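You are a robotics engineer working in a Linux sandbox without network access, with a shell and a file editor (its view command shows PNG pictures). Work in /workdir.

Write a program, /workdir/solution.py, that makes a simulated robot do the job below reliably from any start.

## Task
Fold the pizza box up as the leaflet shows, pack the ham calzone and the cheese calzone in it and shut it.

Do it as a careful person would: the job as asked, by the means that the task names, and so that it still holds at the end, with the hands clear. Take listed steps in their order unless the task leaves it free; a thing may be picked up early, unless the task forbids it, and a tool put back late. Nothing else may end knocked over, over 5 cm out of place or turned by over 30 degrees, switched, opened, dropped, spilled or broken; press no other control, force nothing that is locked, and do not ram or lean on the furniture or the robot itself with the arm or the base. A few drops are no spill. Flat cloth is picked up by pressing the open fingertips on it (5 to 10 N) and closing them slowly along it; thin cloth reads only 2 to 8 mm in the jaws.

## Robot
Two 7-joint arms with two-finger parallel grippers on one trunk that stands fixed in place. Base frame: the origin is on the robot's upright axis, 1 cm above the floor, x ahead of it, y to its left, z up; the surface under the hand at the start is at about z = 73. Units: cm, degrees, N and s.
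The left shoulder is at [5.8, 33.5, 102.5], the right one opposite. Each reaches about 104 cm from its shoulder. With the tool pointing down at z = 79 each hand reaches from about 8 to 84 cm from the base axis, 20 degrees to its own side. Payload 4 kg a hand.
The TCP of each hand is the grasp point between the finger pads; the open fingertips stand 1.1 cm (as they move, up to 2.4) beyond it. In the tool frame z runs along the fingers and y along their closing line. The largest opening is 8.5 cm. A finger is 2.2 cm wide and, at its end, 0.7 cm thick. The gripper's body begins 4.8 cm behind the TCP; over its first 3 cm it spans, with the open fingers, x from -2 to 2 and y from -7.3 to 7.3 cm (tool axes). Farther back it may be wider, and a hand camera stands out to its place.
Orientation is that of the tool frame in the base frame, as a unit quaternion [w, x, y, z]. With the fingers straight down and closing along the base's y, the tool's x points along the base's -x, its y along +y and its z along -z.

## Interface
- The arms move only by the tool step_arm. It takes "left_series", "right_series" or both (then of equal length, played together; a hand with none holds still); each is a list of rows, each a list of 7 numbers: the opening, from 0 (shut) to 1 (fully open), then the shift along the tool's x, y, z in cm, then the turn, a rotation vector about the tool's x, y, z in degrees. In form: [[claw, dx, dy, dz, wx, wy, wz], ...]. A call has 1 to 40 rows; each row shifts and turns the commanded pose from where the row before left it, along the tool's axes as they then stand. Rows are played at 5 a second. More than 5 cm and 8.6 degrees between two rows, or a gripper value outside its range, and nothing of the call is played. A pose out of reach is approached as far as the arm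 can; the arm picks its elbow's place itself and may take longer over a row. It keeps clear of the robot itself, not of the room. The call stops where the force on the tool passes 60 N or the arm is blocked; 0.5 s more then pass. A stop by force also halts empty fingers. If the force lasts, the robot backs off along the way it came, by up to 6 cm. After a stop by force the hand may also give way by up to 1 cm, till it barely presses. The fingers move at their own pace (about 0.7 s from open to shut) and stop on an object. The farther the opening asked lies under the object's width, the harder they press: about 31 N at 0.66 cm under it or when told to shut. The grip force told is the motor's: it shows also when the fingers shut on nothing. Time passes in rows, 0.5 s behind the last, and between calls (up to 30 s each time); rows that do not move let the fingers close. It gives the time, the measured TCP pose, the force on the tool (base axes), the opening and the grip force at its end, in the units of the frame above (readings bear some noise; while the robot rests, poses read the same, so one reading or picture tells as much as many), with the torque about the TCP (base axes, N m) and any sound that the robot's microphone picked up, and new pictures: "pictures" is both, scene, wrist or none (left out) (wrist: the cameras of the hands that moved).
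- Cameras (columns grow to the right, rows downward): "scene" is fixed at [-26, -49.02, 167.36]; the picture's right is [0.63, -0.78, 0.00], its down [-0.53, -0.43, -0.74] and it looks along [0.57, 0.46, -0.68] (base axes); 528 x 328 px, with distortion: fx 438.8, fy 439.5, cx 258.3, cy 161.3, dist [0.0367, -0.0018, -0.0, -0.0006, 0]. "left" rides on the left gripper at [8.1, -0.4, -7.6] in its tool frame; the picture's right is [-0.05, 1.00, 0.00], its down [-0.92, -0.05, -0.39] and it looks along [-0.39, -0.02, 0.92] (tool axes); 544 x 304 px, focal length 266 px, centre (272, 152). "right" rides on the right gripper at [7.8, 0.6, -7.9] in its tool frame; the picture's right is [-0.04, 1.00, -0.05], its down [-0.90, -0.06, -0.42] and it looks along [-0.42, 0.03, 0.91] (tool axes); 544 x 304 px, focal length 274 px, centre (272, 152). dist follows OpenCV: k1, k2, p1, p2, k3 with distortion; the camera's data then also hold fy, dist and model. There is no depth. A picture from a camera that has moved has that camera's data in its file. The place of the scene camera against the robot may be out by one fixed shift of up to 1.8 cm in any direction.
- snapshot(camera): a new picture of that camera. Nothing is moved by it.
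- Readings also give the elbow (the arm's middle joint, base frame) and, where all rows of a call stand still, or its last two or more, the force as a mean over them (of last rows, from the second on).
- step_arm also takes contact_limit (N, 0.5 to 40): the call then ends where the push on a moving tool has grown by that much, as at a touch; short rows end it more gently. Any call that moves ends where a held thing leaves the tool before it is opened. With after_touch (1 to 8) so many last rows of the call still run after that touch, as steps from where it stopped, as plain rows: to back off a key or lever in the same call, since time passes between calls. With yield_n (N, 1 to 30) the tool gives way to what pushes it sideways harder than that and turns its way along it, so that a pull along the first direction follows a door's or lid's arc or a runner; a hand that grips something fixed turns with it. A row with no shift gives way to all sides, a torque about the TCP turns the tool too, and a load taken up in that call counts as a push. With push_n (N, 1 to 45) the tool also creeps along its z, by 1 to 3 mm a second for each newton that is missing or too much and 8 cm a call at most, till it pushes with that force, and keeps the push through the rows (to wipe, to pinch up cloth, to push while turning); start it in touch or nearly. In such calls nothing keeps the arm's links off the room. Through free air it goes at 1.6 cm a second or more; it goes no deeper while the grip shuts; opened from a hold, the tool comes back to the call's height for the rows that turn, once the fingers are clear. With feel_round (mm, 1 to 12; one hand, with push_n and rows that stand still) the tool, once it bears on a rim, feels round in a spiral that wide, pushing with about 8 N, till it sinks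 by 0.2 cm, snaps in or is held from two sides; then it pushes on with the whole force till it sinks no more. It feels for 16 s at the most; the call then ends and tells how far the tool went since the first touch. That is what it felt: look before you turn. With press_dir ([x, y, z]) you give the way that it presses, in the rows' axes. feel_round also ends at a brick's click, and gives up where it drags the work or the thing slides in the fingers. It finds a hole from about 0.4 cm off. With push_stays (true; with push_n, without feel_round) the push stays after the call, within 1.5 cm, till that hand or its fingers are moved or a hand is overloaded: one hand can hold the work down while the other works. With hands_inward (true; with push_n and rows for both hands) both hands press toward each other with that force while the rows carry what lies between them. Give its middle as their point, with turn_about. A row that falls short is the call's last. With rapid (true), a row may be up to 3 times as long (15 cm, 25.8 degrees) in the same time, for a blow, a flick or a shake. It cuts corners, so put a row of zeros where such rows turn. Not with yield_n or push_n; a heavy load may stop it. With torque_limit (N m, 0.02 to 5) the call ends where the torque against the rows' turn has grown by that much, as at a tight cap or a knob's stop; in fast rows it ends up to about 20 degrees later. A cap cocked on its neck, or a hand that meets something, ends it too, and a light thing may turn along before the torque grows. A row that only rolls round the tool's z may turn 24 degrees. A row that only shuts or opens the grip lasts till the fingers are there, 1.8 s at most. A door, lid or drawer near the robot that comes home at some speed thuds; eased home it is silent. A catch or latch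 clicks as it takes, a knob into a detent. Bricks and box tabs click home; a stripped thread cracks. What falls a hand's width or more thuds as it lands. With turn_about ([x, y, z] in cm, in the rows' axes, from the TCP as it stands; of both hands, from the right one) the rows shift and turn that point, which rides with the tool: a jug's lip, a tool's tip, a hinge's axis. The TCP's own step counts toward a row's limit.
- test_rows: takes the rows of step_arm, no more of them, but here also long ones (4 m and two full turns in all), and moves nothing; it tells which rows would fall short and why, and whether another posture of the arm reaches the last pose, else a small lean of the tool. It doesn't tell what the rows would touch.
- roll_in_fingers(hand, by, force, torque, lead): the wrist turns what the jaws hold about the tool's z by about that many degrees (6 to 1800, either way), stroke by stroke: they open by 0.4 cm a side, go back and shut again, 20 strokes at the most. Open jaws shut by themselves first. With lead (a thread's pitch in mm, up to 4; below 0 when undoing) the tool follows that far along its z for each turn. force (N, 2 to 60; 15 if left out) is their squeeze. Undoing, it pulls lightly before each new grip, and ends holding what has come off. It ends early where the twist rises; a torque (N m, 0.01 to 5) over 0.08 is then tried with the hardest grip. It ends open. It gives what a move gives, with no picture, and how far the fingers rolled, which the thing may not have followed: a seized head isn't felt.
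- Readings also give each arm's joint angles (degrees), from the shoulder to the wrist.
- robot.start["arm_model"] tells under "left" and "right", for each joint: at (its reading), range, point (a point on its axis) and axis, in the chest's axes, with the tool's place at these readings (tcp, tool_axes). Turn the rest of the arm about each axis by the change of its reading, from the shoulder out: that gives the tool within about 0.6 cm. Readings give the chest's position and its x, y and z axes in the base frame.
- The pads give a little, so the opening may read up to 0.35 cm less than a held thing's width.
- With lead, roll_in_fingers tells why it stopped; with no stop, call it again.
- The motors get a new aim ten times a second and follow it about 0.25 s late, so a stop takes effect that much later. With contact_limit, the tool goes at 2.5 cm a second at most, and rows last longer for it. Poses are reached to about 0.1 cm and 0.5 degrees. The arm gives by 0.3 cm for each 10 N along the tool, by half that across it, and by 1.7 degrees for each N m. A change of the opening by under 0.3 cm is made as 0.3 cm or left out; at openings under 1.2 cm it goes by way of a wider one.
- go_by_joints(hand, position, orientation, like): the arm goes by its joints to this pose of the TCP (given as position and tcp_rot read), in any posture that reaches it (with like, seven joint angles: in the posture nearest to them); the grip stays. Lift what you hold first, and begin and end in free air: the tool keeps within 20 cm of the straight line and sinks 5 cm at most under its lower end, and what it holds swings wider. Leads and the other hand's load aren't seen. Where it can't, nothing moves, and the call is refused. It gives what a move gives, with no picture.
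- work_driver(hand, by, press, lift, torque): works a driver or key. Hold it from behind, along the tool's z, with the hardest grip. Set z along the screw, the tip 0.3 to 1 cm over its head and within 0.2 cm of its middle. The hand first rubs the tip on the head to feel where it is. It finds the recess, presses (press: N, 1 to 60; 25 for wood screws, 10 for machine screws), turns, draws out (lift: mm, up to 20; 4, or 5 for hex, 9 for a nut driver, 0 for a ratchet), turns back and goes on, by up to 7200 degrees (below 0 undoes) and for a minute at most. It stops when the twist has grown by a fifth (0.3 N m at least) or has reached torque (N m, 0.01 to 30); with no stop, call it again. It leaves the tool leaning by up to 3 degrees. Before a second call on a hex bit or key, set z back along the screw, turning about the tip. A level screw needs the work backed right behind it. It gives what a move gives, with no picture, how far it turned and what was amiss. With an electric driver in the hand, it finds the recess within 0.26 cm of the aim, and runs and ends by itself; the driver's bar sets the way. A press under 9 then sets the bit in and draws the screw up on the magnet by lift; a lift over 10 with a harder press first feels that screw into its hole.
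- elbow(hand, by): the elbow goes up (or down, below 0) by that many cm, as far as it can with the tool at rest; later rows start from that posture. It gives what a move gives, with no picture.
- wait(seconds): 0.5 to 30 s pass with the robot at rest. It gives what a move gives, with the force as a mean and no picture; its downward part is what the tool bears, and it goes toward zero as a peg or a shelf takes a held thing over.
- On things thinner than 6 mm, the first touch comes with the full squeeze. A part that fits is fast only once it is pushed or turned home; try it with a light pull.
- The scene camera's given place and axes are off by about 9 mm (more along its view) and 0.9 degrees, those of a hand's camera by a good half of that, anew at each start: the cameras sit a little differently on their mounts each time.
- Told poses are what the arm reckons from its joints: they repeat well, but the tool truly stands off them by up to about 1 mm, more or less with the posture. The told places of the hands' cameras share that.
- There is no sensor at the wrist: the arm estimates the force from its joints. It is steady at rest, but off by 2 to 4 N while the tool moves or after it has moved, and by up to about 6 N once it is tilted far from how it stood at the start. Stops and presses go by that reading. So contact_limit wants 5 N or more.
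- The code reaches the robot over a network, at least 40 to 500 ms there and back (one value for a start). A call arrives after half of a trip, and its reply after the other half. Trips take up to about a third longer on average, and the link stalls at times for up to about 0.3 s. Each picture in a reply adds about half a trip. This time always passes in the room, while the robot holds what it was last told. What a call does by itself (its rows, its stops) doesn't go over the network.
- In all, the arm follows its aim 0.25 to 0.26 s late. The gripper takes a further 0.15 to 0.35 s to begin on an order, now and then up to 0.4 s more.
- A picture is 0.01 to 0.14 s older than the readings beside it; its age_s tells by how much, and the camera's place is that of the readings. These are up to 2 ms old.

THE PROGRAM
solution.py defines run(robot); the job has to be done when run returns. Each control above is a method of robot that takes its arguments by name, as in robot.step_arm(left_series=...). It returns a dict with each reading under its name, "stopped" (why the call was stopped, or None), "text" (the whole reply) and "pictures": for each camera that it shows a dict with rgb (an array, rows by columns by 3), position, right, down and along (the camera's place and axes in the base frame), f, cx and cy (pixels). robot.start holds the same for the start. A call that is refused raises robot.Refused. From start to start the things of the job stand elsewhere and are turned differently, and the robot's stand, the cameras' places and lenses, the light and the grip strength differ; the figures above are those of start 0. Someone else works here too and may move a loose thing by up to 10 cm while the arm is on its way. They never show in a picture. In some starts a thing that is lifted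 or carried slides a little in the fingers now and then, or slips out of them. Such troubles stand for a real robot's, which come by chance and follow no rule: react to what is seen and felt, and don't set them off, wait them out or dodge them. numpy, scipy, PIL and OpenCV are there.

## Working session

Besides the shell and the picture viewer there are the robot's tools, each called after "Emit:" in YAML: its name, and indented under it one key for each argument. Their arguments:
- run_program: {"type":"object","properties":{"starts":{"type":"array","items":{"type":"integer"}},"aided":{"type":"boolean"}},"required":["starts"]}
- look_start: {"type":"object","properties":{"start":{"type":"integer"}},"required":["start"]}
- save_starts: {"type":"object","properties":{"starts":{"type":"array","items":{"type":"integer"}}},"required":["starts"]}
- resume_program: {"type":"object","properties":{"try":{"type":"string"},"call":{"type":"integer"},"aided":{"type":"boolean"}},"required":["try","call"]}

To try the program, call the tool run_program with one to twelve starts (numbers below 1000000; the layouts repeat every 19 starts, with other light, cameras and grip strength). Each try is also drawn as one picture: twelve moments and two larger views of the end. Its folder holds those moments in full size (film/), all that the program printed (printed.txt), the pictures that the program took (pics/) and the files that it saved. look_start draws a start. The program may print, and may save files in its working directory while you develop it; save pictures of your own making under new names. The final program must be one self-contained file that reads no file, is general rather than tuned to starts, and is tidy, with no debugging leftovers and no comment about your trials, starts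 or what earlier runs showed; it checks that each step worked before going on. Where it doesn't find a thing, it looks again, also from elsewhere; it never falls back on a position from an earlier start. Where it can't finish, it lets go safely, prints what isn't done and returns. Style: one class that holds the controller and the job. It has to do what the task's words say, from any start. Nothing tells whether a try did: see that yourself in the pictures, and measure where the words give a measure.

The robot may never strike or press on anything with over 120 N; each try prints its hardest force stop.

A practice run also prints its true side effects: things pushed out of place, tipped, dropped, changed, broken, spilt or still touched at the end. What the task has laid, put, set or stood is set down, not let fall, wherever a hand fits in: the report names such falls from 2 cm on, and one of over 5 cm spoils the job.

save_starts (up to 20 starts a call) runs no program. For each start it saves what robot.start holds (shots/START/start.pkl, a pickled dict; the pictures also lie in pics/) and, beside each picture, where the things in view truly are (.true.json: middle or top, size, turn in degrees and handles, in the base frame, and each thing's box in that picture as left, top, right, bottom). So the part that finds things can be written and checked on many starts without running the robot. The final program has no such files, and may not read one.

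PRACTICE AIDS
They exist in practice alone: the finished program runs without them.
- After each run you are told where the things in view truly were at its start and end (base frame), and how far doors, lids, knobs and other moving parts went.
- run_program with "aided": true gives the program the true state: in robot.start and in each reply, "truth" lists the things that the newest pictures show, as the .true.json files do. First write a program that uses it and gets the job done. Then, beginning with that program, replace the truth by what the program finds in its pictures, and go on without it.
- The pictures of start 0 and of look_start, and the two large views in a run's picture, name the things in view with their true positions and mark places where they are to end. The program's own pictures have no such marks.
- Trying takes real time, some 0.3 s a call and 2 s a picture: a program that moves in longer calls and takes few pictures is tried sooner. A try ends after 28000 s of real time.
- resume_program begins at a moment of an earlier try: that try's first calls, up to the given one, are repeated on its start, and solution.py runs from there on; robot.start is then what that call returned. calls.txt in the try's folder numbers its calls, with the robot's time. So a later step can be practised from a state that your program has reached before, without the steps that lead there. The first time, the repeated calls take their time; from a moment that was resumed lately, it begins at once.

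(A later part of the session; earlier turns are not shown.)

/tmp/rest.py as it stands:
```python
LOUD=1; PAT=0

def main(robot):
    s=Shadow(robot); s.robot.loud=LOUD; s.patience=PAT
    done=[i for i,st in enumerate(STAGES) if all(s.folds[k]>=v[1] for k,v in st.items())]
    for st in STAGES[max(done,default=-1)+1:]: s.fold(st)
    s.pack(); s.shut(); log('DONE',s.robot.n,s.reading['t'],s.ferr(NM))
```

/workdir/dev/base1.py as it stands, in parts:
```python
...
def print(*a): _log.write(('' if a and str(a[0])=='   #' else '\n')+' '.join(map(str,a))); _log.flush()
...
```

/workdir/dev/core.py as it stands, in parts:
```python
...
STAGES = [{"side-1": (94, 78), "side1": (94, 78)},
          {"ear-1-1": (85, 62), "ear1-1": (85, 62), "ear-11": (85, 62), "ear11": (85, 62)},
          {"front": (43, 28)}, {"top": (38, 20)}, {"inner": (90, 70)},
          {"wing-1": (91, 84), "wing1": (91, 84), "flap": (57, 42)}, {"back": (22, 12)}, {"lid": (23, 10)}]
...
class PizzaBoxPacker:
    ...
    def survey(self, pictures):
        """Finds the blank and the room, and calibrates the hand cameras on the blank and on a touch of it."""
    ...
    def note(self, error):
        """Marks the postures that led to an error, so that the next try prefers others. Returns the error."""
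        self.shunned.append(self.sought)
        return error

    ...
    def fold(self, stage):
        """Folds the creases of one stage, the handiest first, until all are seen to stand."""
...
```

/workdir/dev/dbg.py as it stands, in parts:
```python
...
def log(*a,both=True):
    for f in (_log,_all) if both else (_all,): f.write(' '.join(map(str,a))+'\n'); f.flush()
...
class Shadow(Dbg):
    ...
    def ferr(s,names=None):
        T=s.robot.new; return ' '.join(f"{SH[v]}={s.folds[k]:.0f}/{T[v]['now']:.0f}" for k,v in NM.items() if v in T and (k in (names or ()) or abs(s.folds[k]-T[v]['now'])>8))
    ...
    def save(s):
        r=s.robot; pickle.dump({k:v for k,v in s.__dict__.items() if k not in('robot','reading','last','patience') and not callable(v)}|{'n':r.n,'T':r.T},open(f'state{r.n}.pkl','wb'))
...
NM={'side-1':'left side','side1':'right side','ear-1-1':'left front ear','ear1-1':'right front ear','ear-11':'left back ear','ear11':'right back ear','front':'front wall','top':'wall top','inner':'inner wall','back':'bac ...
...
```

View /workdir/runs/092_start224/film.png

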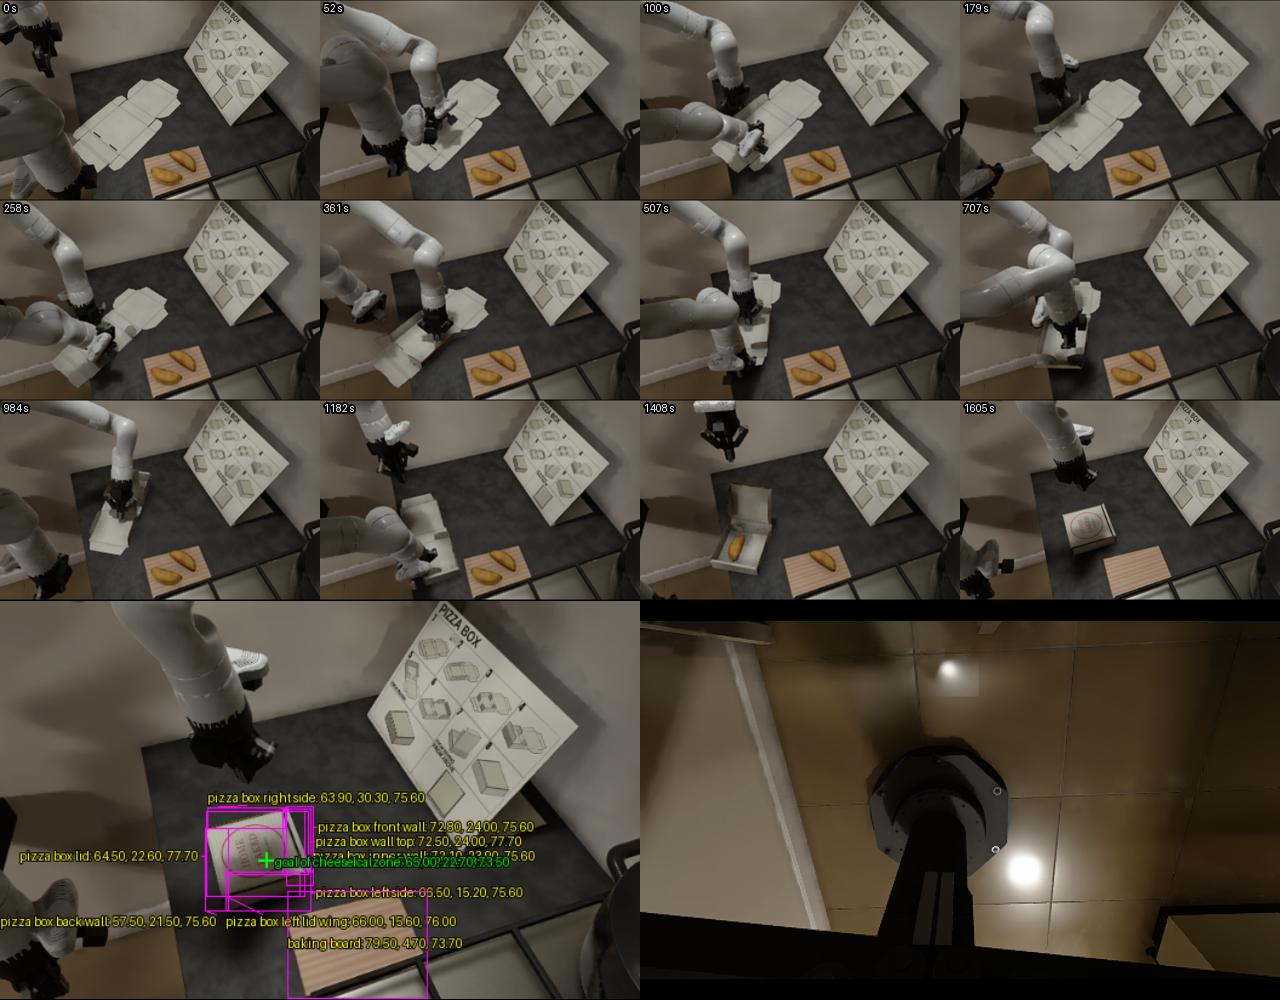

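View /workdir/runs/092_start223/film.png

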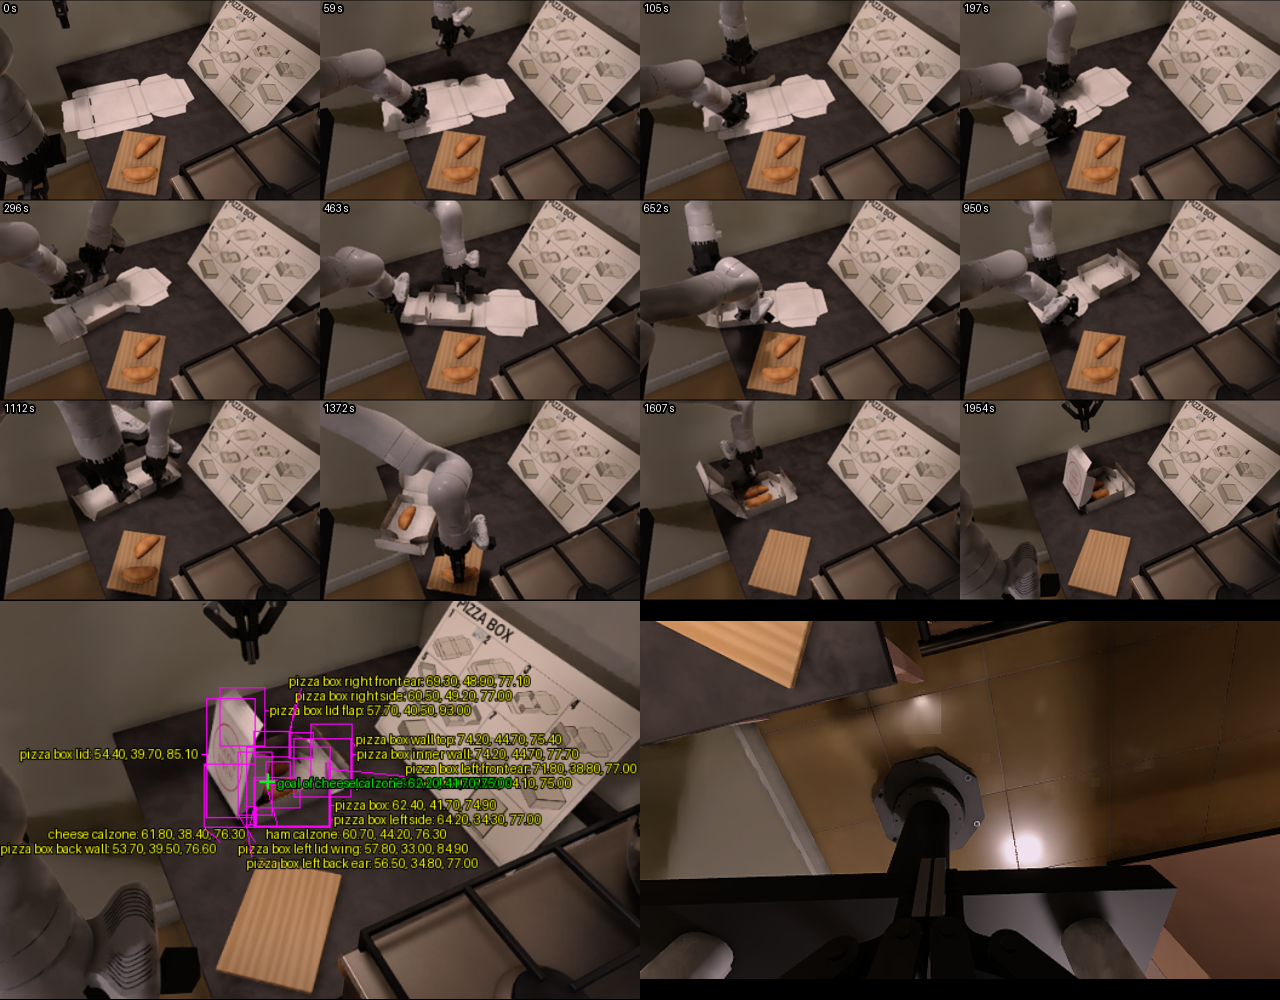

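```bash
cd /workdir && cat dev/dbg.py dev/rest.py dev/tops.py dev/mk.py; cat dev/off.py
```

```text
import pickle, base64, traceback, time
np.set_printoptions(precision=1,suppress=True,linewidth=200)
_log=open('log.txt','w'); _all=open('all.txt','w')
def log(*a,both=True):
    for f in (_log,_all) if both else (_all,): f.write(' '.join(map(str,a))+'\n'); f.flush()
SH={'left side':'LS','right side':'RS','left front ear':'LFE','right front ear':'RFE','left back ear':'LBE','right back ear':'RBE','front wall':'FW','wall top':'WT','inner wall':'IW','back wall':'BW','lid':'LID','left lid wing':'LW','right lid wing':'RW','lid flap':'FL'}
class Spy:
    def __init__(s,r): s.r=r; s.start=r.start; s.Refused=r.Refused; s.n=0; s.T={}; s.shown={}; s.job=None; s.loud=False; s.see(r.start)
    def see(s,rep):
        s.new={t['name'].replace('pizza box ',''):t for t in rep.get('truth') or []}; s.T.update(s.new)
    def changes(s):
        out=[]
        for k,v in SH.items():
            if k in s.new and abs(s.new[k]['now']-s.shown.get(k,0))>1.5: s.shown[k]=s.new[k]['now']; out.append(f"{v}={s.shown[k]:.0f}")
        for k in ('pizza box','ham calzone','cheese calzone'):
            b=s.new.get(k)
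            if b:
                v=np.array([*b['centre'],b['yaw'],b['tilt']])
                if (abs(v-s.shown.get(k,0))>[.15,.15,.15,1.5,1.5]).any(): s.shown[k]=v; out.append(f'{k[:3]}{v}')
        return ' '.join(out)
    def __getattr__(s,name):
        def call(**kw):
            g=''
            if name=='go_by_joints':
                j=s.job; h=kw['hand']; B=j.balls(h,*j.place_arm(h,np.linspace(j.posture(h)[0],kw['like'],12))); O=j.balls_now(OTHER[h])
                g='gaps '+' '.join(f'{v[0]:.1f}/{v.min():.1f}/{v[-1]:.1f}' for v in (j.gap(B,O[k:],RADII[k:],k) for k in (0,14)))
            try: rep=getattr(s.r,name)(**kw)
            except s.Refused as e: log('REFUSED',name,g or str(e)[:150]); raise
            s.n+=1; s.see(rep); j=s.job; out=f"{s.n} {name[:4]} t={rep.get('t')}"
            for h in HANDS:
                if (h+'_series' in kw or kw.get('hand')==h) and h+'_position' in rep:
                    R=Rotation.from_quat(np.roll(rep[h+'_tcp_rot'],-1)).as_matrix(); p=np.array(rep[h+'_position']); w=rep[h+'_width']
                    tip=TIP+5.715*(np.sqrt(1-(w/11.43-0.103)**2)-0.9947)
                    out+=f" {h[0]}{j.to_box(p+R[:,2]*tip)} F{np.round(rep[h+'_wrist_force']@turn(Z,j.box[2])).astype(int)}"+(f" w{w} g{rep[h+'_finger_force']:.0f}" if w>0.05 else '')
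            if j.pinning and j.pinning+'_position' in rep:
                d=(rep[j.pinning+'_position']-j.aim[j.pinning][0])@turn(Z,j.box[2])
                if abs(d-s.shown.get('d',0)).max()>.15: s.shown['d']=d; out+=f' pin{d}'
            ex={k:v for k,v in rep.items() if k not in ('text','taken','t','truth','pictures','chest position','chest axes','head pan, tilt') and v is not None and not k.startswith(('left_','right_'))}
            ex={k[:150]:str(v)[:90] for k,v in ex.items() if 'stopped in' not in k and 'joints allow' not in k}
            log(out,g,'#',s.changes(),ex or '',both=s.loud or any('so far' not in k and 'left the tool' not in v and not ('changed by as much' in v and kw.get('contact_limit',9)<7) for k,v in ex.items()))
            return rep
        return call
class Dbg(PizzaBoxPacker):
    sought=dict.fromkeys(HANDS,np.inf); shunned=[]; loose=packed=[]; slipped_at=None
    def __init__(s,robot):
        spy=Spy(robot); spy.job=s
        if STATE:
            d=pickle.loads(base64.b64decode(STATE)); spy.n=d.pop('n'); spy.T=d.pop('T')|spy.T; s.__dict__.update(d); s.robot=spy
            s.reading=spy.wait(seconds=0.5)
        else: super().__init__(spy)
    def mark(s,tag):
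        r=s.robot
        log(f'== {tag} call {r.n} t={s.reading["t"]} box{s.box}',' '.join(f"{v}={r.T[k]['now']:.0f}"+'?'*(k not in r.new) for k,v in SH.items() if k in r.T and abs(r.T[k]['now'])>1))
        pickle.dump({k:v for k,v in s.__dict__.items() if k not in('robot','reading')}|{'n':r.n,'T':r.T},open(f'state{r.n}.pkl','wb'))
    def snap(s,*cams):
        for c in cams or ('scene',): s.robot.snapshot(camera=c)
    def true_box(s):
        T=s.robot.new; b=s.robot.T['pizza box']; c=np.array(b['centre'][:2]); yaw=b['yaw']
        P={'left side':(-7.65,0),'right side':(7.65,0),'front wall':(0,-7.65),'back wall':(0,7.65)}
        A=np.array([v for k,v in P.items() if k in T]+[(0,0)]); B=np.array([T[k]['pivot'][:2] for k in P if k in T]+[c])
        if len(A)>3:
            yaw=np.degrees(np.angle((((B-B.mean(0))@[1,1j])*((A-A.mean(0))@[1,-1j])).sum())); c=B.mean(0)-turn(Z,yaw)[:2,:2]@A.mean(0)
        return np.array([*c,yaw])
class Stop(Exception): pass
class Shadow(Dbg):
    patience=0
    def err(s):
        if 'pizza box' not in s.robot.new: return '[?]'
        d=(s.box-s.true_box()+180)%360-180; d[:2]=(d*(1,1,0)@turn(Z,s.box[2]))[:2]; return str(d)
    def ferr(s,names=None):
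        T=s.robot.new; return ' '.join(f"{SH[v]}={s.folds[k]:.0f}/{T[v]['now']:.0f}" for k,v in NM.items() if v in T and (k in (names or ()) or abs(s.folds[k]-T[v]['now'])>8))
    def note(s,e):
        tb=traceback.extract_tb(e.__traceback__); log('!!',s.robot.n,str(e)[:110],'<',' '.join(f.name for f in tb[1:]))
        s.dump(); s.patience-='work is out of reach' not in str(e)
        if s.patience<0: s.snap('scene'); raise Stop()
        return super().note(e)
    def find_box(s,*a,**k):
        s.share=super().find_box(*a,**k); return s.share
    def fit_box(s,views,**k):
        s.share=super().fit_box(views,**k); return s.share
    def view(s,*a):
        v=super().view(*a)
        if len(a)<2 or not a[1]: pickle.dump((s.reading|{'pictures':None},s.robot.new,s.true_box(),{k:x for k,x in s.__dict__.items() if k not in('robot','reading','last') and not callable(x)}),open(f'view{s.robot.n}.pkl','wb'))
        return v
    def track_box(s,hands):
        b=s.box.copy()
        try: super().track_box(hands)
        finally: log(f'  track {s.robot.n} {s.share:.2f} moved{s.box-b} err{s.err()}',both=s.share<.55 or 'pizza box' in s.robot.new and (abs((s.box-s.true_box()+180)%360-180)>(.4,.4,1.5)).any())
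    def inspect(s,creases=()):
        try: return super().inspect(creases)
        finally: log(f'  inspect {s.robot.n} {s.share:.2f} err{s.err()}',s.ferr(creases)); s.save()
    def dump(s):
        pickle.dump((s.reading|{'pictures':None},s.robot.new,s.true_box(),{k:x for k,x in s.__dict__.items() if k not in('robot','reading','last') and not callable(x)}),open(f'dump{s.robot.n}.pkl','wb'))
    def save(s):
        r=s.robot; pickle.dump({k:v for k,v in s.__dict__.items() if k not in('robot','reading','last','patience') and not callable(v)}|{'n':r.n,'T':r.T},open(f'state{r.n}.pkl','wb'))
    def survey(s,p):
        super().survey(p); T=s.robot.T
        log(f'survey {s.robot.n} box{s.box} err{s.err()} table {s.table:.2f}/{T["pizza box"]["centre"][2]-.15:.2f}'); s.save()
    def perform(s,step,plan=None):
        plan=plan or next(step); L=step.gi_frame.f_locals
        ln=lambda a:f'{np.degrees(np.arccos(min(1,-a[2,2]))):.0f}'
        if plan.cost<np.inf: log(s.robot.n,step.__name__,*[L[k] for k in ('name','sx','sy') if k in L],L['way'][-1] if 'way' in L else '',plan.hand[0],f'c{plan.cost:.1f} lean',ln(plan.poses[-1][1]),ln(plan.pin.poses[1][1]) if plan.pin else '')
        super().perform(step,plan)
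    def pack_one(s,plan):
        c,berth=plan.calzone,plan.berth
        if plan.cost<np.inf: log(s.robot.n,'pack',c.place,c.yaw,berth[0],plan.hand[0],f'c{plan.cost:.1f} l{np.degrees(np.arccos(-plan.tag[0][2,2])):.0f} spin{plan.tag[1]:.0f} h{plan.tag[2]}')
        super().pack_one(plan)
NM={'side-1':'left side','side1':'right side','ear-1-1':'left front ear','ear1-1':'right front ear','ear-11':'left back ear','ear11':'right back ear','front':'front wall','top':'wall top','inner':'inner wall','back':'back wall','lid':'lid','wing-1':'left lid wing','wing1':'right lid wing','flap':'lid flap'}
def run(robot):
    try: main(robot)
    except Stop: pass
    except Exception: log('\n'.join(l[:160] for l in traceback.format_exc().split('\n') if '^^' not in l)[-700:])

def main(robot):
    s=Shadow(robot); s.robot.loud=LOUD; s.patience=PAT
    done=[i for i,st in enumerate(STAGES) if all(s.folds[k]>=v[1] for k,v in st.items())]
    for st in STAGES[max(done,default=-1)+1:]: s.fold(st)
    s.pack(); s.shut(); log('DONE',s.robot.n,s.reading['t'],s.ferr(NM))
import glob,re,os,sys,pickle
R=[]
for d in sorted(sum((glob.glob(f'/workdir/runs/{a}_*') for a in sys.argv[1:]),[])):
    if not os.path.exists(d+'/log.txt'): continue
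    L=open(d+'/log.txt').read().split('\n'); A=open(d+'/all.txt').read().split('\n'); n=int(d.split('start')[1])
    for i,l in enumerate(A):
        if ' crease_top ' in l and not l.startswith('!!'):
            j=next(k for k in range(i,len(A)) if 'inspect' in A[k] or k==len(A)-1)
            m=re.search(r'inspect (\d+)',A[j])
            if not m: continue
            T=pickle.load(open(f'{d}/state{m[1]}.pkl','rb'))['T']
            seg=A[i:j]; pin=[re.search(r'[lr]\[.*?g\d+',s) for s in seg if re.search(r' w0\.\d+ g',s)]
            wt=[int(x) for s in seg for x in re.findall(r'WT=(-?\d+)',s)]
            tr=[re.search(r'err(.*)',s)[1] for s in seg if 'track' in s]
            R.append((n%19,f"L{n%19} {n} {' '.join(l.split()[2:])} FW{T['front wall']['now']:.0f} WT{T['wall top']['now']:.0f} IW{T['inner wall']['now']:.0f} pk{max(wt,default=0)} err{tr[-1] if tr else ''} "+' '.join(p[0] for p in pin[:2] if p)))
for _,s in sorted(R): print(re.sub(r'\s+',' ',s))
"""mk.py final | mk.py EXPERIMENT.py [STATE.pkl]"""
import sys,glob,base64
s=''.join(open(f).read() for f in sorted(glob.glob('/workdir/src/*.py')))
open('/workdir/dev/core.py','w').write(s)
if len(sys.argv)>1:
    if sys.argv[1]!='final':
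        st=base64.b64encode(open(sys.argv[2],'rb').read()).decode() if len(sys.argv)>2 else ''
        s+=f'\nSTATE="{st}"\n'+open('/workdir/dev/dbg.py').read()+open(sys.argv[1]).read()
    compile(s,'s','exec'); open('/workdir/solution.py','w').write(s)
"""Offline access to the views saved by Shadow."""
import sys,glob,pickle,json,time
from core import *
from PIL import Image
np.set_printoptions(precision=1,suppress=True,linewidth=200)
def load(run,n):
    d=f'/workdir/runs/{run}'; reading,T,B,D=pickle.load(open(f'{d}/view{n}.pkl','rb'))
    s=PizzaBoxPacker.__new__(PizzaBoxPacker); s.sought=dict.fromkeys(HANDS,np.inf); s.shunned=[]; s.__dict__.update(D); s.reading=reading; s.T=T; s.B=B
    eyes={h:s.pose(h)[0]+s.pose(h)[1]@s.cameras[h][0] for h in HANDS}
    F=[f for f in sorted(glob.glob(d+'/pics/*t.png'),key=lambda p:int(p.split('/')[-1].split('_')[0])) if norm(json.load(open(f[:-4]+'.json'))['position']-eyes[f.split('_')[-1][:-4]])<.15]
    ns=sorted(int(f.split('view')[-1][:-4]) for f in glob.glob(d+'/view*.pkl')); A=sorted(glob.glob(d+'/pics/*t.png'),key=lambda p:int(p.split('/')[-1].split('_')[0]))
    f=min(F,key=lambda f:abs(A.index(f)-len(A)-ns.index(n)+len(ns)))
    pic=json.load(open(f[:-4]+'.json')); pic['rgb']=np.array(Image.open(f).convert('RGB')); s.file=f
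    s.v=s.view(f.split('_')[-1][:-4],pic); s.v.rgb=pic['rgb']
    return s
def overlay(s,v=None,k=2):
    v=v or s.v; im=cv2.resize(v.rgb,None,fx=k,fy=k,interpolation=cv2.INTER_CUBIC)
    keep,lift,*_=s.seen_rims(s.to_box(v.place),s.folds)
    for p in s.project(v,s.to_base(s.rims(s.folds)[0][keep]+lift)): cv2.circle(im,tuple(np.int32((p+.5)*k)),2,(255,0,0),-1)
    return im
def sheet(ims,cols=2,out='/workdir/v/a.png'):
    ims=list(ims); ims+= [ims[0]*0]*(-len(ims)%cols)
    Image.fromarray(np.vstack([np.hstack(ims[i:i+cols]) for i in range(0,len(ims),cols)])).save(out)
```

```bash
cd /workdir && cat > /tmp/tray.py <<'E'

def main(robot):
    s=Shadow(robot); s.patience=5
    try: s.survey(s.robot.start["pictures"])
    except RuntimeError as e: s.note(e); s.survey({})
    for st in STAGES[:5]: s.fold(st)
    log('DONE',s.robot.n,s.reading['t'],s.ferr(NM))
E
python3 dev/mk.py /tmp/tray.py; dev/py dev/tops.py 08[5-9] | cut -c1-190
```

```text
python3.13: can't open file '/workdir/dev/dev/tops.py': [Errno 2] No such file or directory
```

Emit:
run_program:
  starts: [223,242,261]
  aided: true

```text
start 223: the simulator could not run this start; take another

start 242: the simulator could not run this start; take another

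start 261: the simulator could not run this start; take another
```

```bash
cd /workdir && cp solution.py /tmp/sol_tray.py && cp /tmp/sol_092.py solution.py; ls runs | tail -5; df -h /workdir /tmp | cat; du -sh runs; dev/py tops.py 08[5-9] | cut -c1-170 | grep -E "^L1[34]"
```

```text
092_start224
092_start225
092_start226
092_start227
092_start230
Filesystem      Size  Used Avail Use% Mounted on
/dev/vda        252G  6.8G   75G   9% /
/dev/vda        252G  6.8G   75G   9% /
3.8G	runs
L13 108 r c1.0 lean 0 14 FW32 WT40 IW2 pk76 err[ 0. -0.2 -0. ] r[ 2. -7.6 4.7] F[ 1 -1 5] w0.29 g25 r[ 2. -11.6 0.9] F[0 2 5] w0.32 g26
L13 146 r c1.4 lean 0 14 FW31 WT42 IW2 pk79 err[ 0. -0.1 0.2] r[ 2. -7.7 4.6] F[-3 -2 2] w0.29 g37 r[ 2. -11.8 0.8] F[-1 -1 2] w0.31 g37
L14 128 r c3.7 lean 12 14 FW33 WT39 IW2 pk75 err[0.1 0. 0.4] r[-1.8 -7.7 4.9] F[-1 -2 3] w0.28 g18 r[ -1.8 -12. 1.1] F[ 0 -3 5] w0.35 g18
L14 166 r c3.5 lean 24 14 FW31 WT42 IW1 pk79 err[-0.2 -0. -0.3] r[ 1.7 -7.8 5.2] F[ 1 -4 2] w0.32 g30 r[ 1.8 -12. 1.3] F[ 2 -4 4] w0.32 g30
L14 90 r c3.4 lean 24 14 FW33 WT39 IW2 pk75 err[-0. -0.1 0.1] r[ 1.8 -7.7 5.1] F[ 0 -2 2] w0.29 g34 r[ 1.8 -11.9 1.3] F[ 1 -2 2] w0.32 g34
```

```bash
cd /workdir && cp /tmp/sol_tray.py solution.py && ls -la solution.py
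```

```text
-rw-r--r-- 1 agent agent 103980 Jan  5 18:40 solution.py
```

Emit:
run_program:
  starts: [280,299]
  aided: true

```text
start 280: the program ran to its end; ended at 695 s after 245 calls; force stops 0; side effects: none; picture: runs/094_start280/film.png
truly, at the start (base frame, cm): pizza box middle [52.1, 37.0, 74.9], turned -87.0 degrees; ham calzone middle [56.0, 7.6, 77.0], turned 169.0 degrees; pizza box inside top [52.3, 37.0, 75.0], turned -87.0 degrees; cheese calzone middle [59.8, 17.0, 77.0], turned 32.0 degrees; pizza box left front ear middle [41.6, 46.4, 74.9], turned to -0.0 degrees (shut 90.0, open 0.0); pizza box front wall middle [42.3, 36.6, 74.9], turned to -0.0 degrees (shut 90.0, open 0.0); pizza box left side middle [51.7, 46.8, 74.9], turned to 0.0 degrees (shut 90.0, open 0.0); pizza box wall top middle [39.8, 36.5, 74.9], turned to -0.0 degrees (shut 90.0, open 0.0); pizza box inner wall middle [37.3, 36.4, 74.9], turned to -0.0 degrees (shut 90.0, open 0.0); pizza box right front ear middle [42.5, 26.8, 74.9], turned to -0.0 degrees (shut 90.0, open 0.0); pizza box left back ear middle [61.4, 47.2, 74.9], turned to 0.0 degrees (shut 90.0, open 0.0); pizza box right side middle [52.5, 27.2, 74.9], turned to 0.0 degrees (shut 90.0, open 0.0); pizza box back wall middle [61.9, 37.5, 74.9], turned to -0.0 degrees (shut 90.0, open 0.0); pizza box right back ear middle [62.3, 27.7, 74.9], turned to 0.0 degrees (shut 90.0, open 0.0); pizza box left lid wing middle [71.1, 46.7, 74.9], turned to 0.0 degrees (shut 90.0, open 0.0); pizza box lid middle [71.2, 37.9, 74.9], turned to -0.0 degrees (shut 90.0, open 0.0)
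truly, at the end (base frame, cm): pizza box middle [48.3, 35.1, 74.9], turned -77.0 degrees; ham calzone middle [56.0, 7.6, 77.0], turned 169.0 degrees; pizza box inside top [48.5, 35.2, 75.0], turned -77.0 degrees; cheese calzone middle [59.8, 17.0, 77.0], turned 32.0 degrees; pizza box left back ear middle [54.5, 41.9, 77.0], turned to 84.7 degrees (shut 90.0, open 0.0); pizza box right back ear middle [56.8, 31.7, 77.0], turned to 85.4 degrees (shut 90.0, open 0.0); pizza box back wall middle [57.9, 37.3, 74.9], turned to 0.0 degrees (shut 90.0, open 0.0); pizza box left side middle [46.6, 42.6, 77.0], turned to 90.4 degrees (shut 90.0, open 0.0); pizza box right side middle [50.0, 27.7, 77.0], turned to 89.7 degrees (shut 90.0, open 0.0); pizza box lid middle [67.0, 39.4, 74.9], turned to -0.0 degrees (shut 90.0, open 0.0); pizza box wall top middle [41.1, 33.5, 79.2], turned to 91.9 degrees (shut 90.0, open 0.0); pizza box left lid wing middle [65.3, 48.0, 74.9], turned to 0.0 degrees (shut 90.0, open 0.0); pizza box inner wall middle [41.5, 33.6, 77.0], turned to 87.2 degrees (shut 90.0, open 0.0); pizza box right lid wing middle [69.2, 30.8, 74.9], turned to 0.1 degrees (shut 90.0, open 0.0); pizza box front wall middle [40.8, 33.4, 77.0], turned to 89.3 degrees (shut 90.0, open 0.0); pizza box lid flap middle [75.6, 41.3, 74.9], turned to 0.0 degrees (shut 90.0, open 0.0)
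truly, parts that move: pizza box left front ear turns from 90 (shut) to 0 (open) degrees: -0 at the start, -78.9 to 149.7 on the way, 89.5 at the end; pizza box front wall turns from 90 (shut) to 0 (open) degrees: -0 at the start, -0 to 90.6 on the way, 89.3 at the end; pizza box left side turns from 90 (shut) to 0 (open) degrees: 0 at the start, 0 to 161 on the way, 90.4 at the end; pizza box wall top turns from 90 (shut) to 0 (open) degrees: -0 at the start, -0.2 to 97.5 on the way, 91.9 at the end; pizza box inner wall turns from 90 (shut) to 0 (open) degrees: -0 at the start, -0 to 110.1 on the way, 87.2 at the end; pizza box right front ear turns from 90 (shut) to 0 (open) degrees: -0 at the start, -74.2 to 154 on the way, 89.5 at the end; pizza box left back ear turns from 90 (shut) to 0 (open) degrees: 0 at the start, -78.9 to 155.9 on the way, 84.7 at the end; pizza box right side turns from 90 (shut) to 0 (open) degrees: 0 at the start, 0 to 159.6 on the way, 89.7 at the end

start 299: the program ran to its end; ended at 700 s after 242 calls; force stops 0; side effects: none; picture: runs/094_start299/film.png
truly, at the start (base frame, cm): pizza box middle [52.1, 37.0, 74.9], turned -87.0 degrees; ham calzone middle [56.0, 7.6, 77.0], turned 169.0 degrees; pizza box inside top [52.3, 37.0, 75.0], turned -87.0 degrees; cheese calzone middle [59.8, 17.0, 77.0], turned 32.0 degrees; pizza box left front ear middle [41.6, 46.4, 74.9], turned to -0.0 degrees (shut 90.0, open 0.0); pizza box left side middle [51.7, 46.8, 74.9], turned to 0.0 degrees (shut 90.0, open 0.0); pizza box front wall middle [42.3, 36.6, 74.9], turned to -0.0 degrees (shut 90.0, open 0.0); pizza box wall top middle [39.8, 36.5, 74.9], turned to -0.0 degrees (shut 90.0, open 0.0);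 pizza box inner wall middle [37.3, 36.4, 74.9], turned to -0.0 degrees (shut 90.0, open 0.0); pizza box left back ear middle [61.4, 47.2, 74.9], turned to 0.0 degrees (shut 90.0, open 0.0); pizza box back wall middle [61.9, 37.5, 74.9], turned to -0.0 degrees (shut 90.0, open 0.0); pizza box right front ear middle [42.5, 26.8, 74.9], turned to -0.0 degrees (shut 90.0, open 0.0); pizza box right side middle [52.5, 27.2, 74.9], turned to 0.0 degrees (shut 90.0, open 0.0); pizza box right back ear middle [62.3, 27.7, 74.9], turned to 0.0 degrees (shut 90.0, open 0.0); pizza box left lid wing middle [71.1, 46.7, 74.9], turned to 0.0 degrees (shut 90.0, open 0.0); pizza box lid middle [71.2, 37.9, 74.9], turned to -0.0 degrees (shut 90.0, open 0.0)
truly, at the end (base frame, cm): pizza box middle [56.5, 39.7, 74.9], turned 63.0 degrees; ham calzone middle [56.0, 7.6, 77.0], turned 169.0 degrees; pizza box inside top [56.4, 39.8, 75.0], turned 63.0 degrees; cheese calzone middle [59.8, 17.0, 77.0], turned 32.0 degrees; pizza box right back ear middle [52.2, 47.7, 77.0], turned to 85.5 degrees (shut 90.0, open 0.0); pizza box left back ear middle [47.4, 38.4, 77.0], turned to 83.4 degrees (shut 90.0, open 0.0); pizza box back wall middle [47.7, 44.1, 74.9], turned to -0.0 degrees (shut 90.0, open 0.0); pizza box lid middle [39.4, 48.3, 74.9], turned to 0.0 degrees (shut 90.0, open 0.0); pizza box right lid wing middle [43.1, 56.3, 74.9], turned to 0.0 degrees (shut 90.0, open 0.0); pizza box right side middle [60.0, 46.5, 77.0], turned to 89.5 degrees (shut 90.0, open 0.0); pizza box left lid wing middle [35.2, 40.5, 74.9], turned to 0.1 degrees (shut 90.0, open 0.0); pizza box left side middle [53.1, 32.9, 77.0], turned to 90.0 degrees (shut 90.0, open 0.0); pizza box lid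 flap middle [31.5, 52.3, 74.9], turned to 0.0 degrees (shut 90.0, open 0.0); pizza box wall top middle [63.1, 36.4, 79.2], turned to 92.1 degrees (shut 90.0, open 0.0); pizza box inner wall middle [62.7, 36.5, 77.0], turned to 87.0 degrees (shut 90.0, open 0.0); pizza box front wall middle [63.4, 36.2, 77.0], turned to 89.3 degrees (shut 90.0, open 0.0)
truly, parts that move: pizza box left front ear turns from 90 (shut) to 0 (open) degrees: -0 at the start, -78.9 to 156.7 on the way, 89.5 at the end; pizza box left side turns from 90 (shut) to 0 (open) degrees: 0 at the start, 0 to 160.9 on the way, 90 at the end; pizza box front wall turns from 90 (shut) to 0 (open) degrees: -0 at the start, -0 to 90.6 on the way, 89.3 at the end; pizza box wall top turns from 90 (shut) to 0 (open) degrees: -0 at the start, -1.1 to 98.1 on the way, 92.1 at the end; pizza box inner wall turns from 90 (shut) to 0 (open) degrees: -0 at the start, -0.8 to 107.5 on the way, 87 at the end; pizza box left back ear turns from 90 (shut) to 0 (open) degrees: 0 at the start, -78.8 to 153.7 on the way, 83.4 at the end; pizza box back wall turns from 90 (shut) to 0 (open) degrees: -0 at the start, -0.3 to 1.3 on the way, -0 at the end; pizza box right front ear turns from 90 (shut) to 0 (open) degrees: -0 at the start, -74.3 to 153.3 on the way, 89.5 at the end
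```

```bash
cd /workdir && cp /tmp/sol_092.py solution.py; cat runs/094_start280/log.txt | cut -c1-130 | tail -14; python3 - <<'E'
import glob,re
from PIL import Image, ImageDraw
import numpy as np
d='runs/092_start223'
calls=[int(l.split()[0]) for l in open(d+'/calls.txt') if 'snapshot' in l]
P=sorted(glob.glob(d+'/pics/*t.png'),key=lambda p:int(p.split('/')[-1].split('_')[0]))[2:]
m=dict(zip(calls,P)); print(len(calls),len(P))
sel=[c for c in calls if 170<c<282]; print([(c,m[c][-13:]) for c in sel])
sel=[173,179,180,194,207,215,216,230,sel[-1]]
W=Image.new('RGB',(544*3,304*3))
for i,c in enumerate(sel):
    im=Image.open(m[c]).convert('RGB'); ImageDraw.Draw(im).text((5,5),str(c),fill=(255,255,0)); W.paste(im,(544*(i%3),304*(i//3)))
W.save('v/a.png')
E
```

```text
118 turn_ear -1 -1  l c5.6 lean 14 14
  inspect 134 0.96 err[ 0.2  0.  -0. ] LFE=83/82 RFE=85/84 LBE=86/85 RBE=87/86
136 slide_box [  58.2   35.  -107.7] l c0.6 lean 0 
  inspect 147 0.94 err[0.1 0.1 0.2] 
147 raise_panel front  r c3.5 lean 28 14
  inspect 174 0.90 err[0.1 0.1 0.3] FW=45/44
174 crease_top  r c3.4 lean 24 14
  inspect 195 0.89 err[0.1 0.1 0.3] WT=38/37
198 slide_box [ 48.2  34.9 -77.2] l c0.2 lean 0 
  inspect 209 0.91 err[0.1 0.  0.1] 
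209 roll_inner_wall  r c3.6 lean 24 26
231 step t=663.9 r[ 1.8 -7.3  1.5] F[ 3 -4  1] w1.15 g39  # WT=79 IW=101 {'heard': 'click, click'}
  inspect 245 0.80 err[0.1 0.2 0. ] IW=90/87
DONE 245 694.3 LS=90/90 RS=90/90 LFE=90/90 LBE=86/85 RBE=87/85 FW=90/89 WT=90/92 IW=90/87 BW=0/0 LID=0/-0 LW=0/0 RW=0/0
127 127
[(173, '/211_left.png'), (175, '/213_left.png'), (179, '/218_left.png'), (180, '219_right.png'), (194, '/234_left.png'), (196, '/236_left.png'), (198, '/238_left.png'), (207, '/248_left.png'), (210, '251_right.png'), (215, '/256_left.png'), (216, '257_right.png'), (230, '/273_left.png'), (233, '/276_left.png'), (235, '/278_left.png'), (244, '/288_left.png'), (246, '/290_left.png'), (251, '/295_left.png'), (252, '296_right.png')]
```

View /workdir/v/a.png

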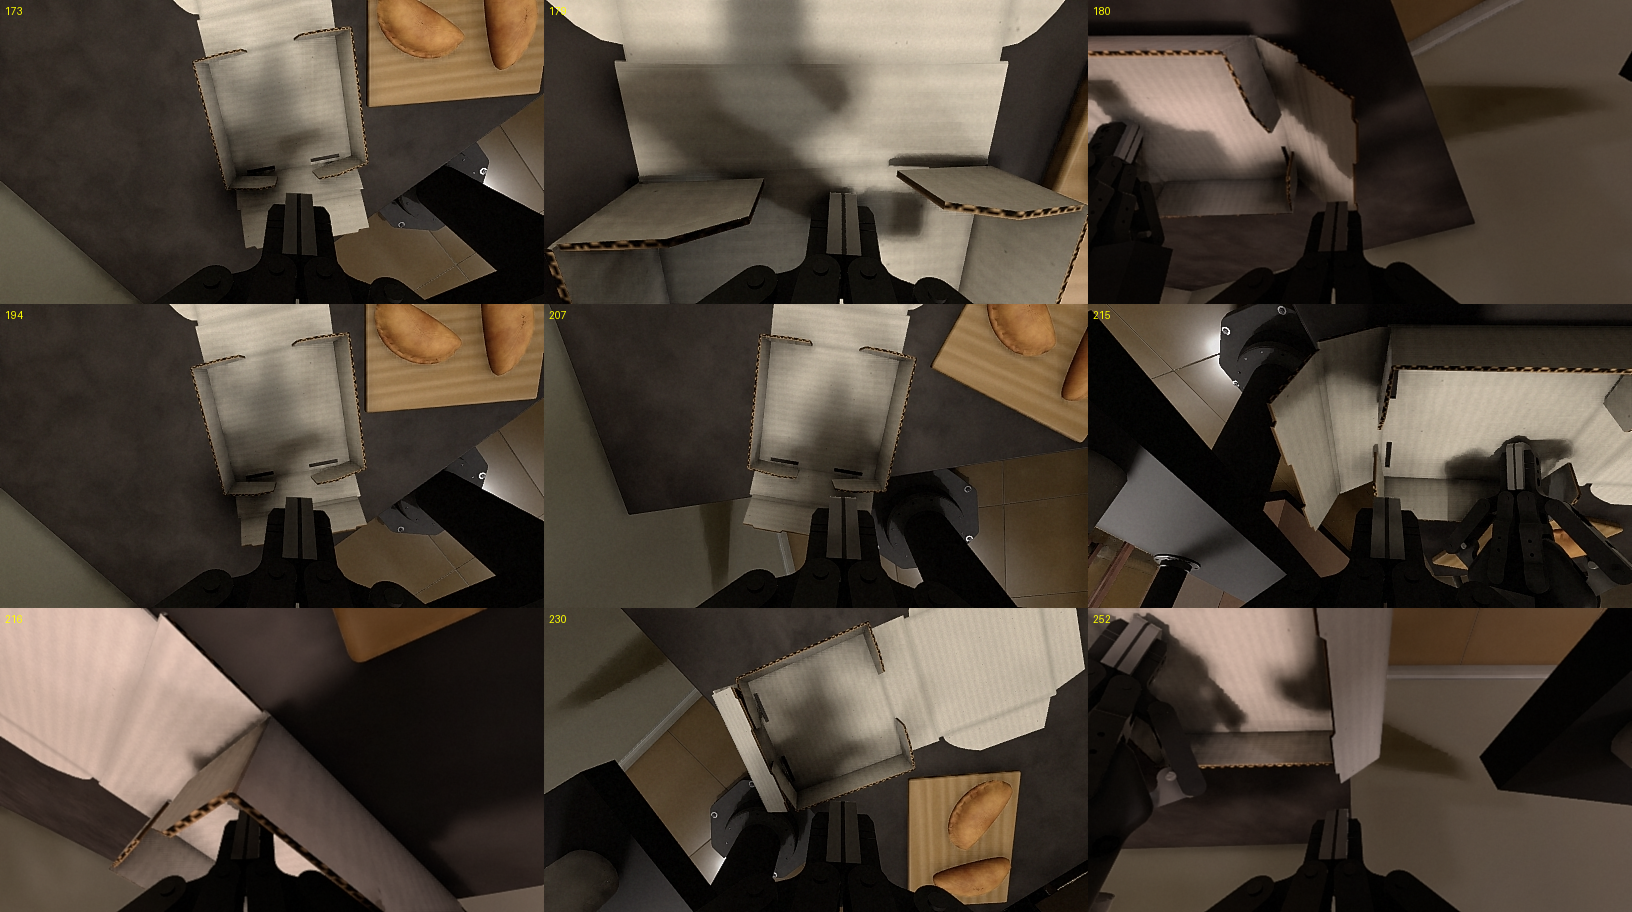

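```bash
cd /workdir && cat dev/rebuild.py; cat > solution.py <<'E'
def run(robot):
    T={}
    for c in ('left','right'):
        r=robot.snapshot(camera=c)
        T.update({t['name']:t for t in r.get('truth') or []})
    print({k.replace('pizza box ',''):round(t['now'],1) for k,t in T.items() if 'now' in t})
    print(T['pizza box']['centre'],T['pizza box']['yaw'],T['pizza box']['tilt'])
    r=robot.wait(seconds=0.5)
    print({k:r[k] for k in r if k.endswith(('position','tcp_rot','force','width'))})
E
```

```text
"""State of an unaided run from its survey pictures."""
from off import *
def pic(f):
    p=json.load(open(f[:-4]+'.json')); p['rgb']=np.array(Image.open(f).convert('RGB')); return p
def rebuild(run,box0,table,reading):
    d=f'/workdir/runs/{run}'; st=pickle.load(open(f'/workdir/shots/{int(run.split("start")[1])%19}/start.pkl','rb'))
    s=PizzaBoxPacker(SimpleNamespace(start=st)); s.box=np.array(box0,float); s.table=table
    F=[f for f in sorted(glob.glob(d+'/pics/*t.png')) if '/000_' not in f][:4]; V=[]
    for f in F:
        v=s.view(f.split('_')[-1][:-4],pic(f)); v.clear[:]=1; v.clear[165:,215:330]=0; v.clear[235:,80:470]=0; V.append(v)
    print('fit',s.fit_box(V,calibrate=True)); s.find_room(V); s.reading=reading
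    s.shoulder={h:np.array(reading['chest position'])+(6,33*k,0) for h,k in zip(HANDS,(1,-1))}
    return s
```

Emit:
resume_program:
  try: "092_start223"
  call: 216
  aided: true

```text
start 223: the program ran to its end; ended at 645 s after 3 calls; force stops 0; side effects: pizza box is still touched; pizza box right side is still touched; picture: runs/095_start223/film.png
truly, at the start (base frame, cm): pizza box middle [52.1, 37.0, 74.9], turned -87.0 degrees; ham calzone middle [56.0, 7.6, 77.0], turned 169.0 degrees; pizza box inside top [52.3, 37.0, 75.0], turned -87.0 degrees; cheese calzone middle [59.8, 17.0, 77.0], turned 32.0 degrees; pizza box left front ear middle [41.6, 46.4, 74.9], turned to -0.0 degrees (shut 90.0, open 0.0); pizza box left side middle [51.7, 46.8, 74.9], turned to 0.0 degrees (shut 90.0, open 0.0); pizza box front wall middle [42.3, 36.6, 74.9], turned to -0.0 degrees (shut 90.0, open 0.0); pizza box wall top middle [39.8, 36.5, 74.9], turned to -0.0 degrees (shut 90.0, open 0.0); pizza box inner wall middle [37.3, 36.4, 74.9], turned to -0.0 degrees (shut 90.0, open 0.0); baking board middle [56.7, 12.9, 75.3], turned 156.0 degrees; pizza box left back ear middle [61.4, 47.2, 74.9], turned to 0.0 degrees (shut 90.0, open 0.0); pizza box right front ear middle [42.5, 26.8, 74.9], turned to -0.0 degrees (shut 90.0, open 0.0); pizza box back wall middle [61.9, 37.5, 74.9], turned to -0.0 degrees (shut 90.0, open 0.0); pizza box right side middle [52.5, 27.2, 74.9], turned to 0.0 degrees (shut 90.0, open 0.0); pizza box right back ear middle [62.3, 27.7, 74.9], turned to 0.0 degrees (shut 90.0, open 0.0); pizza box left lid wing middle [71.1, 46.7, 74.9], turned to 0.0 degrees (shut 90.0, open 0.0)
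truly, at the end (base frame, cm): pizza box middle [48.8, 36.7, 74.9], turned -97.0 degrees; ham calzone middle [56.0, 7.6, 77.0], turned 169.0 degrees; pizza box inside top [49.0, 36.6, 75.0], turned -97.0 degrees; cheese calzone middle [59.8, 17.0, 77.0], turned 32.0 degrees; pizza box right back ear middle [55.5, 30.1, 77.4], turned to 86.0 degrees (shut 90.0, open 0.0); pizza box right side middle [47.8, 28.6, 77.0], turned to 78.7 degrees (shut 90.0, open 0.0); pizza box back wall middle [58.5, 35.4, 74.9], turned to 0.0 degrees (shut 90.0, open 0.0); pizza box left back ear middle [56.8, 40.9, 77.0], turned to 87.8 degrees (shut 90.0, open 0.0); pizza box left front ear middle [41.9, 42.5, 77.0], turned to 84.1 degrees (shut 90.0, open 0.0); pizza box inner wall middle [36.4, 38.2, 79.6], turned to 6.2 degrees (shut 90.0, open 0.0); pizza box left side middle [49.8, 44.3, 77.0], turned to 89.6 degrees (shut 90.0, open 0.0); pizza box right front ear middle [40.4, 32.2, 77.5], turned to 81.6 degrees (shut 90.0, open 0.0); pizza box wall top middle [37.3, 38.1, 77.3], turned to 33.9 degrees (shut 90.0, open 0.0); pizza box front wall middle [39.3, 37.9, 75.9], turned to 29.2 degrees (shut 90.0, open 0.0); pizza box lid middle [67.8, 34.2, 74.9], turned to -0.0 degrees (shut 90.0, open 0.0); pizza box right lid wing middle [66.9, 25.4, 74.9], turned to 0.0 degrees (shut 90.0, open 0.0)
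truly, parts that move: pizza box left front ear turns from 90 (shut) to 0 (open) degrees: -0 at the start, -78.9 to 149.2 on the way, 84.1 at the end; pizza box left side turns from 90 (shut) to 0 (open) degrees: 0 at the start, 0 to 161.1 on the way, 89.6 at the end; pizza box front wall turns from 90 (shut) to 0 (open) degrees: -0 at the start, -0 to 90.1 on the way, 29.2 at the end; pizza box wall top turns from 90 (shut) to 0 (open) degrees: -0 at the start, -0 to 65.8 on the way, 33.9 at the end; pizza box inner wall turns from 90 (shut) to 0 (open) degrees: -0 at the start, -0.9 to 17 on the way, 6.2 at the end; pizza box left back ear turns from 90 (shut) to 0 (open) degrees: 0 at the start, -78.9 to 160.4 on the way, 87.8 at the end; pizza box right front ear turns from 90 (shut) to 0 (open) degrees: -0 at the start, -73.4 to 150.1 on the way, 81.6 at the end; pizza box back wall turns from 90 (shut) to 0 (open) degrees: -0 at the start, -0.3 to 0.1 on the way, 0 at the end
{'right back ear': 86.0, 'right side': 78.7, 'back wall': 0.0, 'left back ear': 87.8, 'left front ear': 84.1, 'inner wall': 6.2, 'left side': 89.7, 'right front ear': 81.6, 'wall top': 33.9, 'front wall': 29.2, 'lid': -0.0, 'right lid wing': 0.0}
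[48.8, 36.7, 74.9] -97.0 0
{'left_position': [41.9, 42.49, 87.33], 'left_tcp_rot': [0.138, 0.735, 0.646, -0.156], 'left_wrist_force': [0.7, -1.4, 1.7], 'left_mean force': [0.71, -1.46, 1.62], 'left_width': 0.0, 'left_finger_force': 23.3, 'right_position': [51.87, 33.18, 77.38], 'right_tcp_rot': [-0.23, 0.873, -0.425, -0.07], 'right_wrist_force': [0.0, -2.5, 26.7], 'right_mean force': [-0.05, -2.52, 26.67], 'right_width': 0.0, 'right_finger_force': 23.3, 'chest position': [-0.06, -0.03, 102.49]}
```

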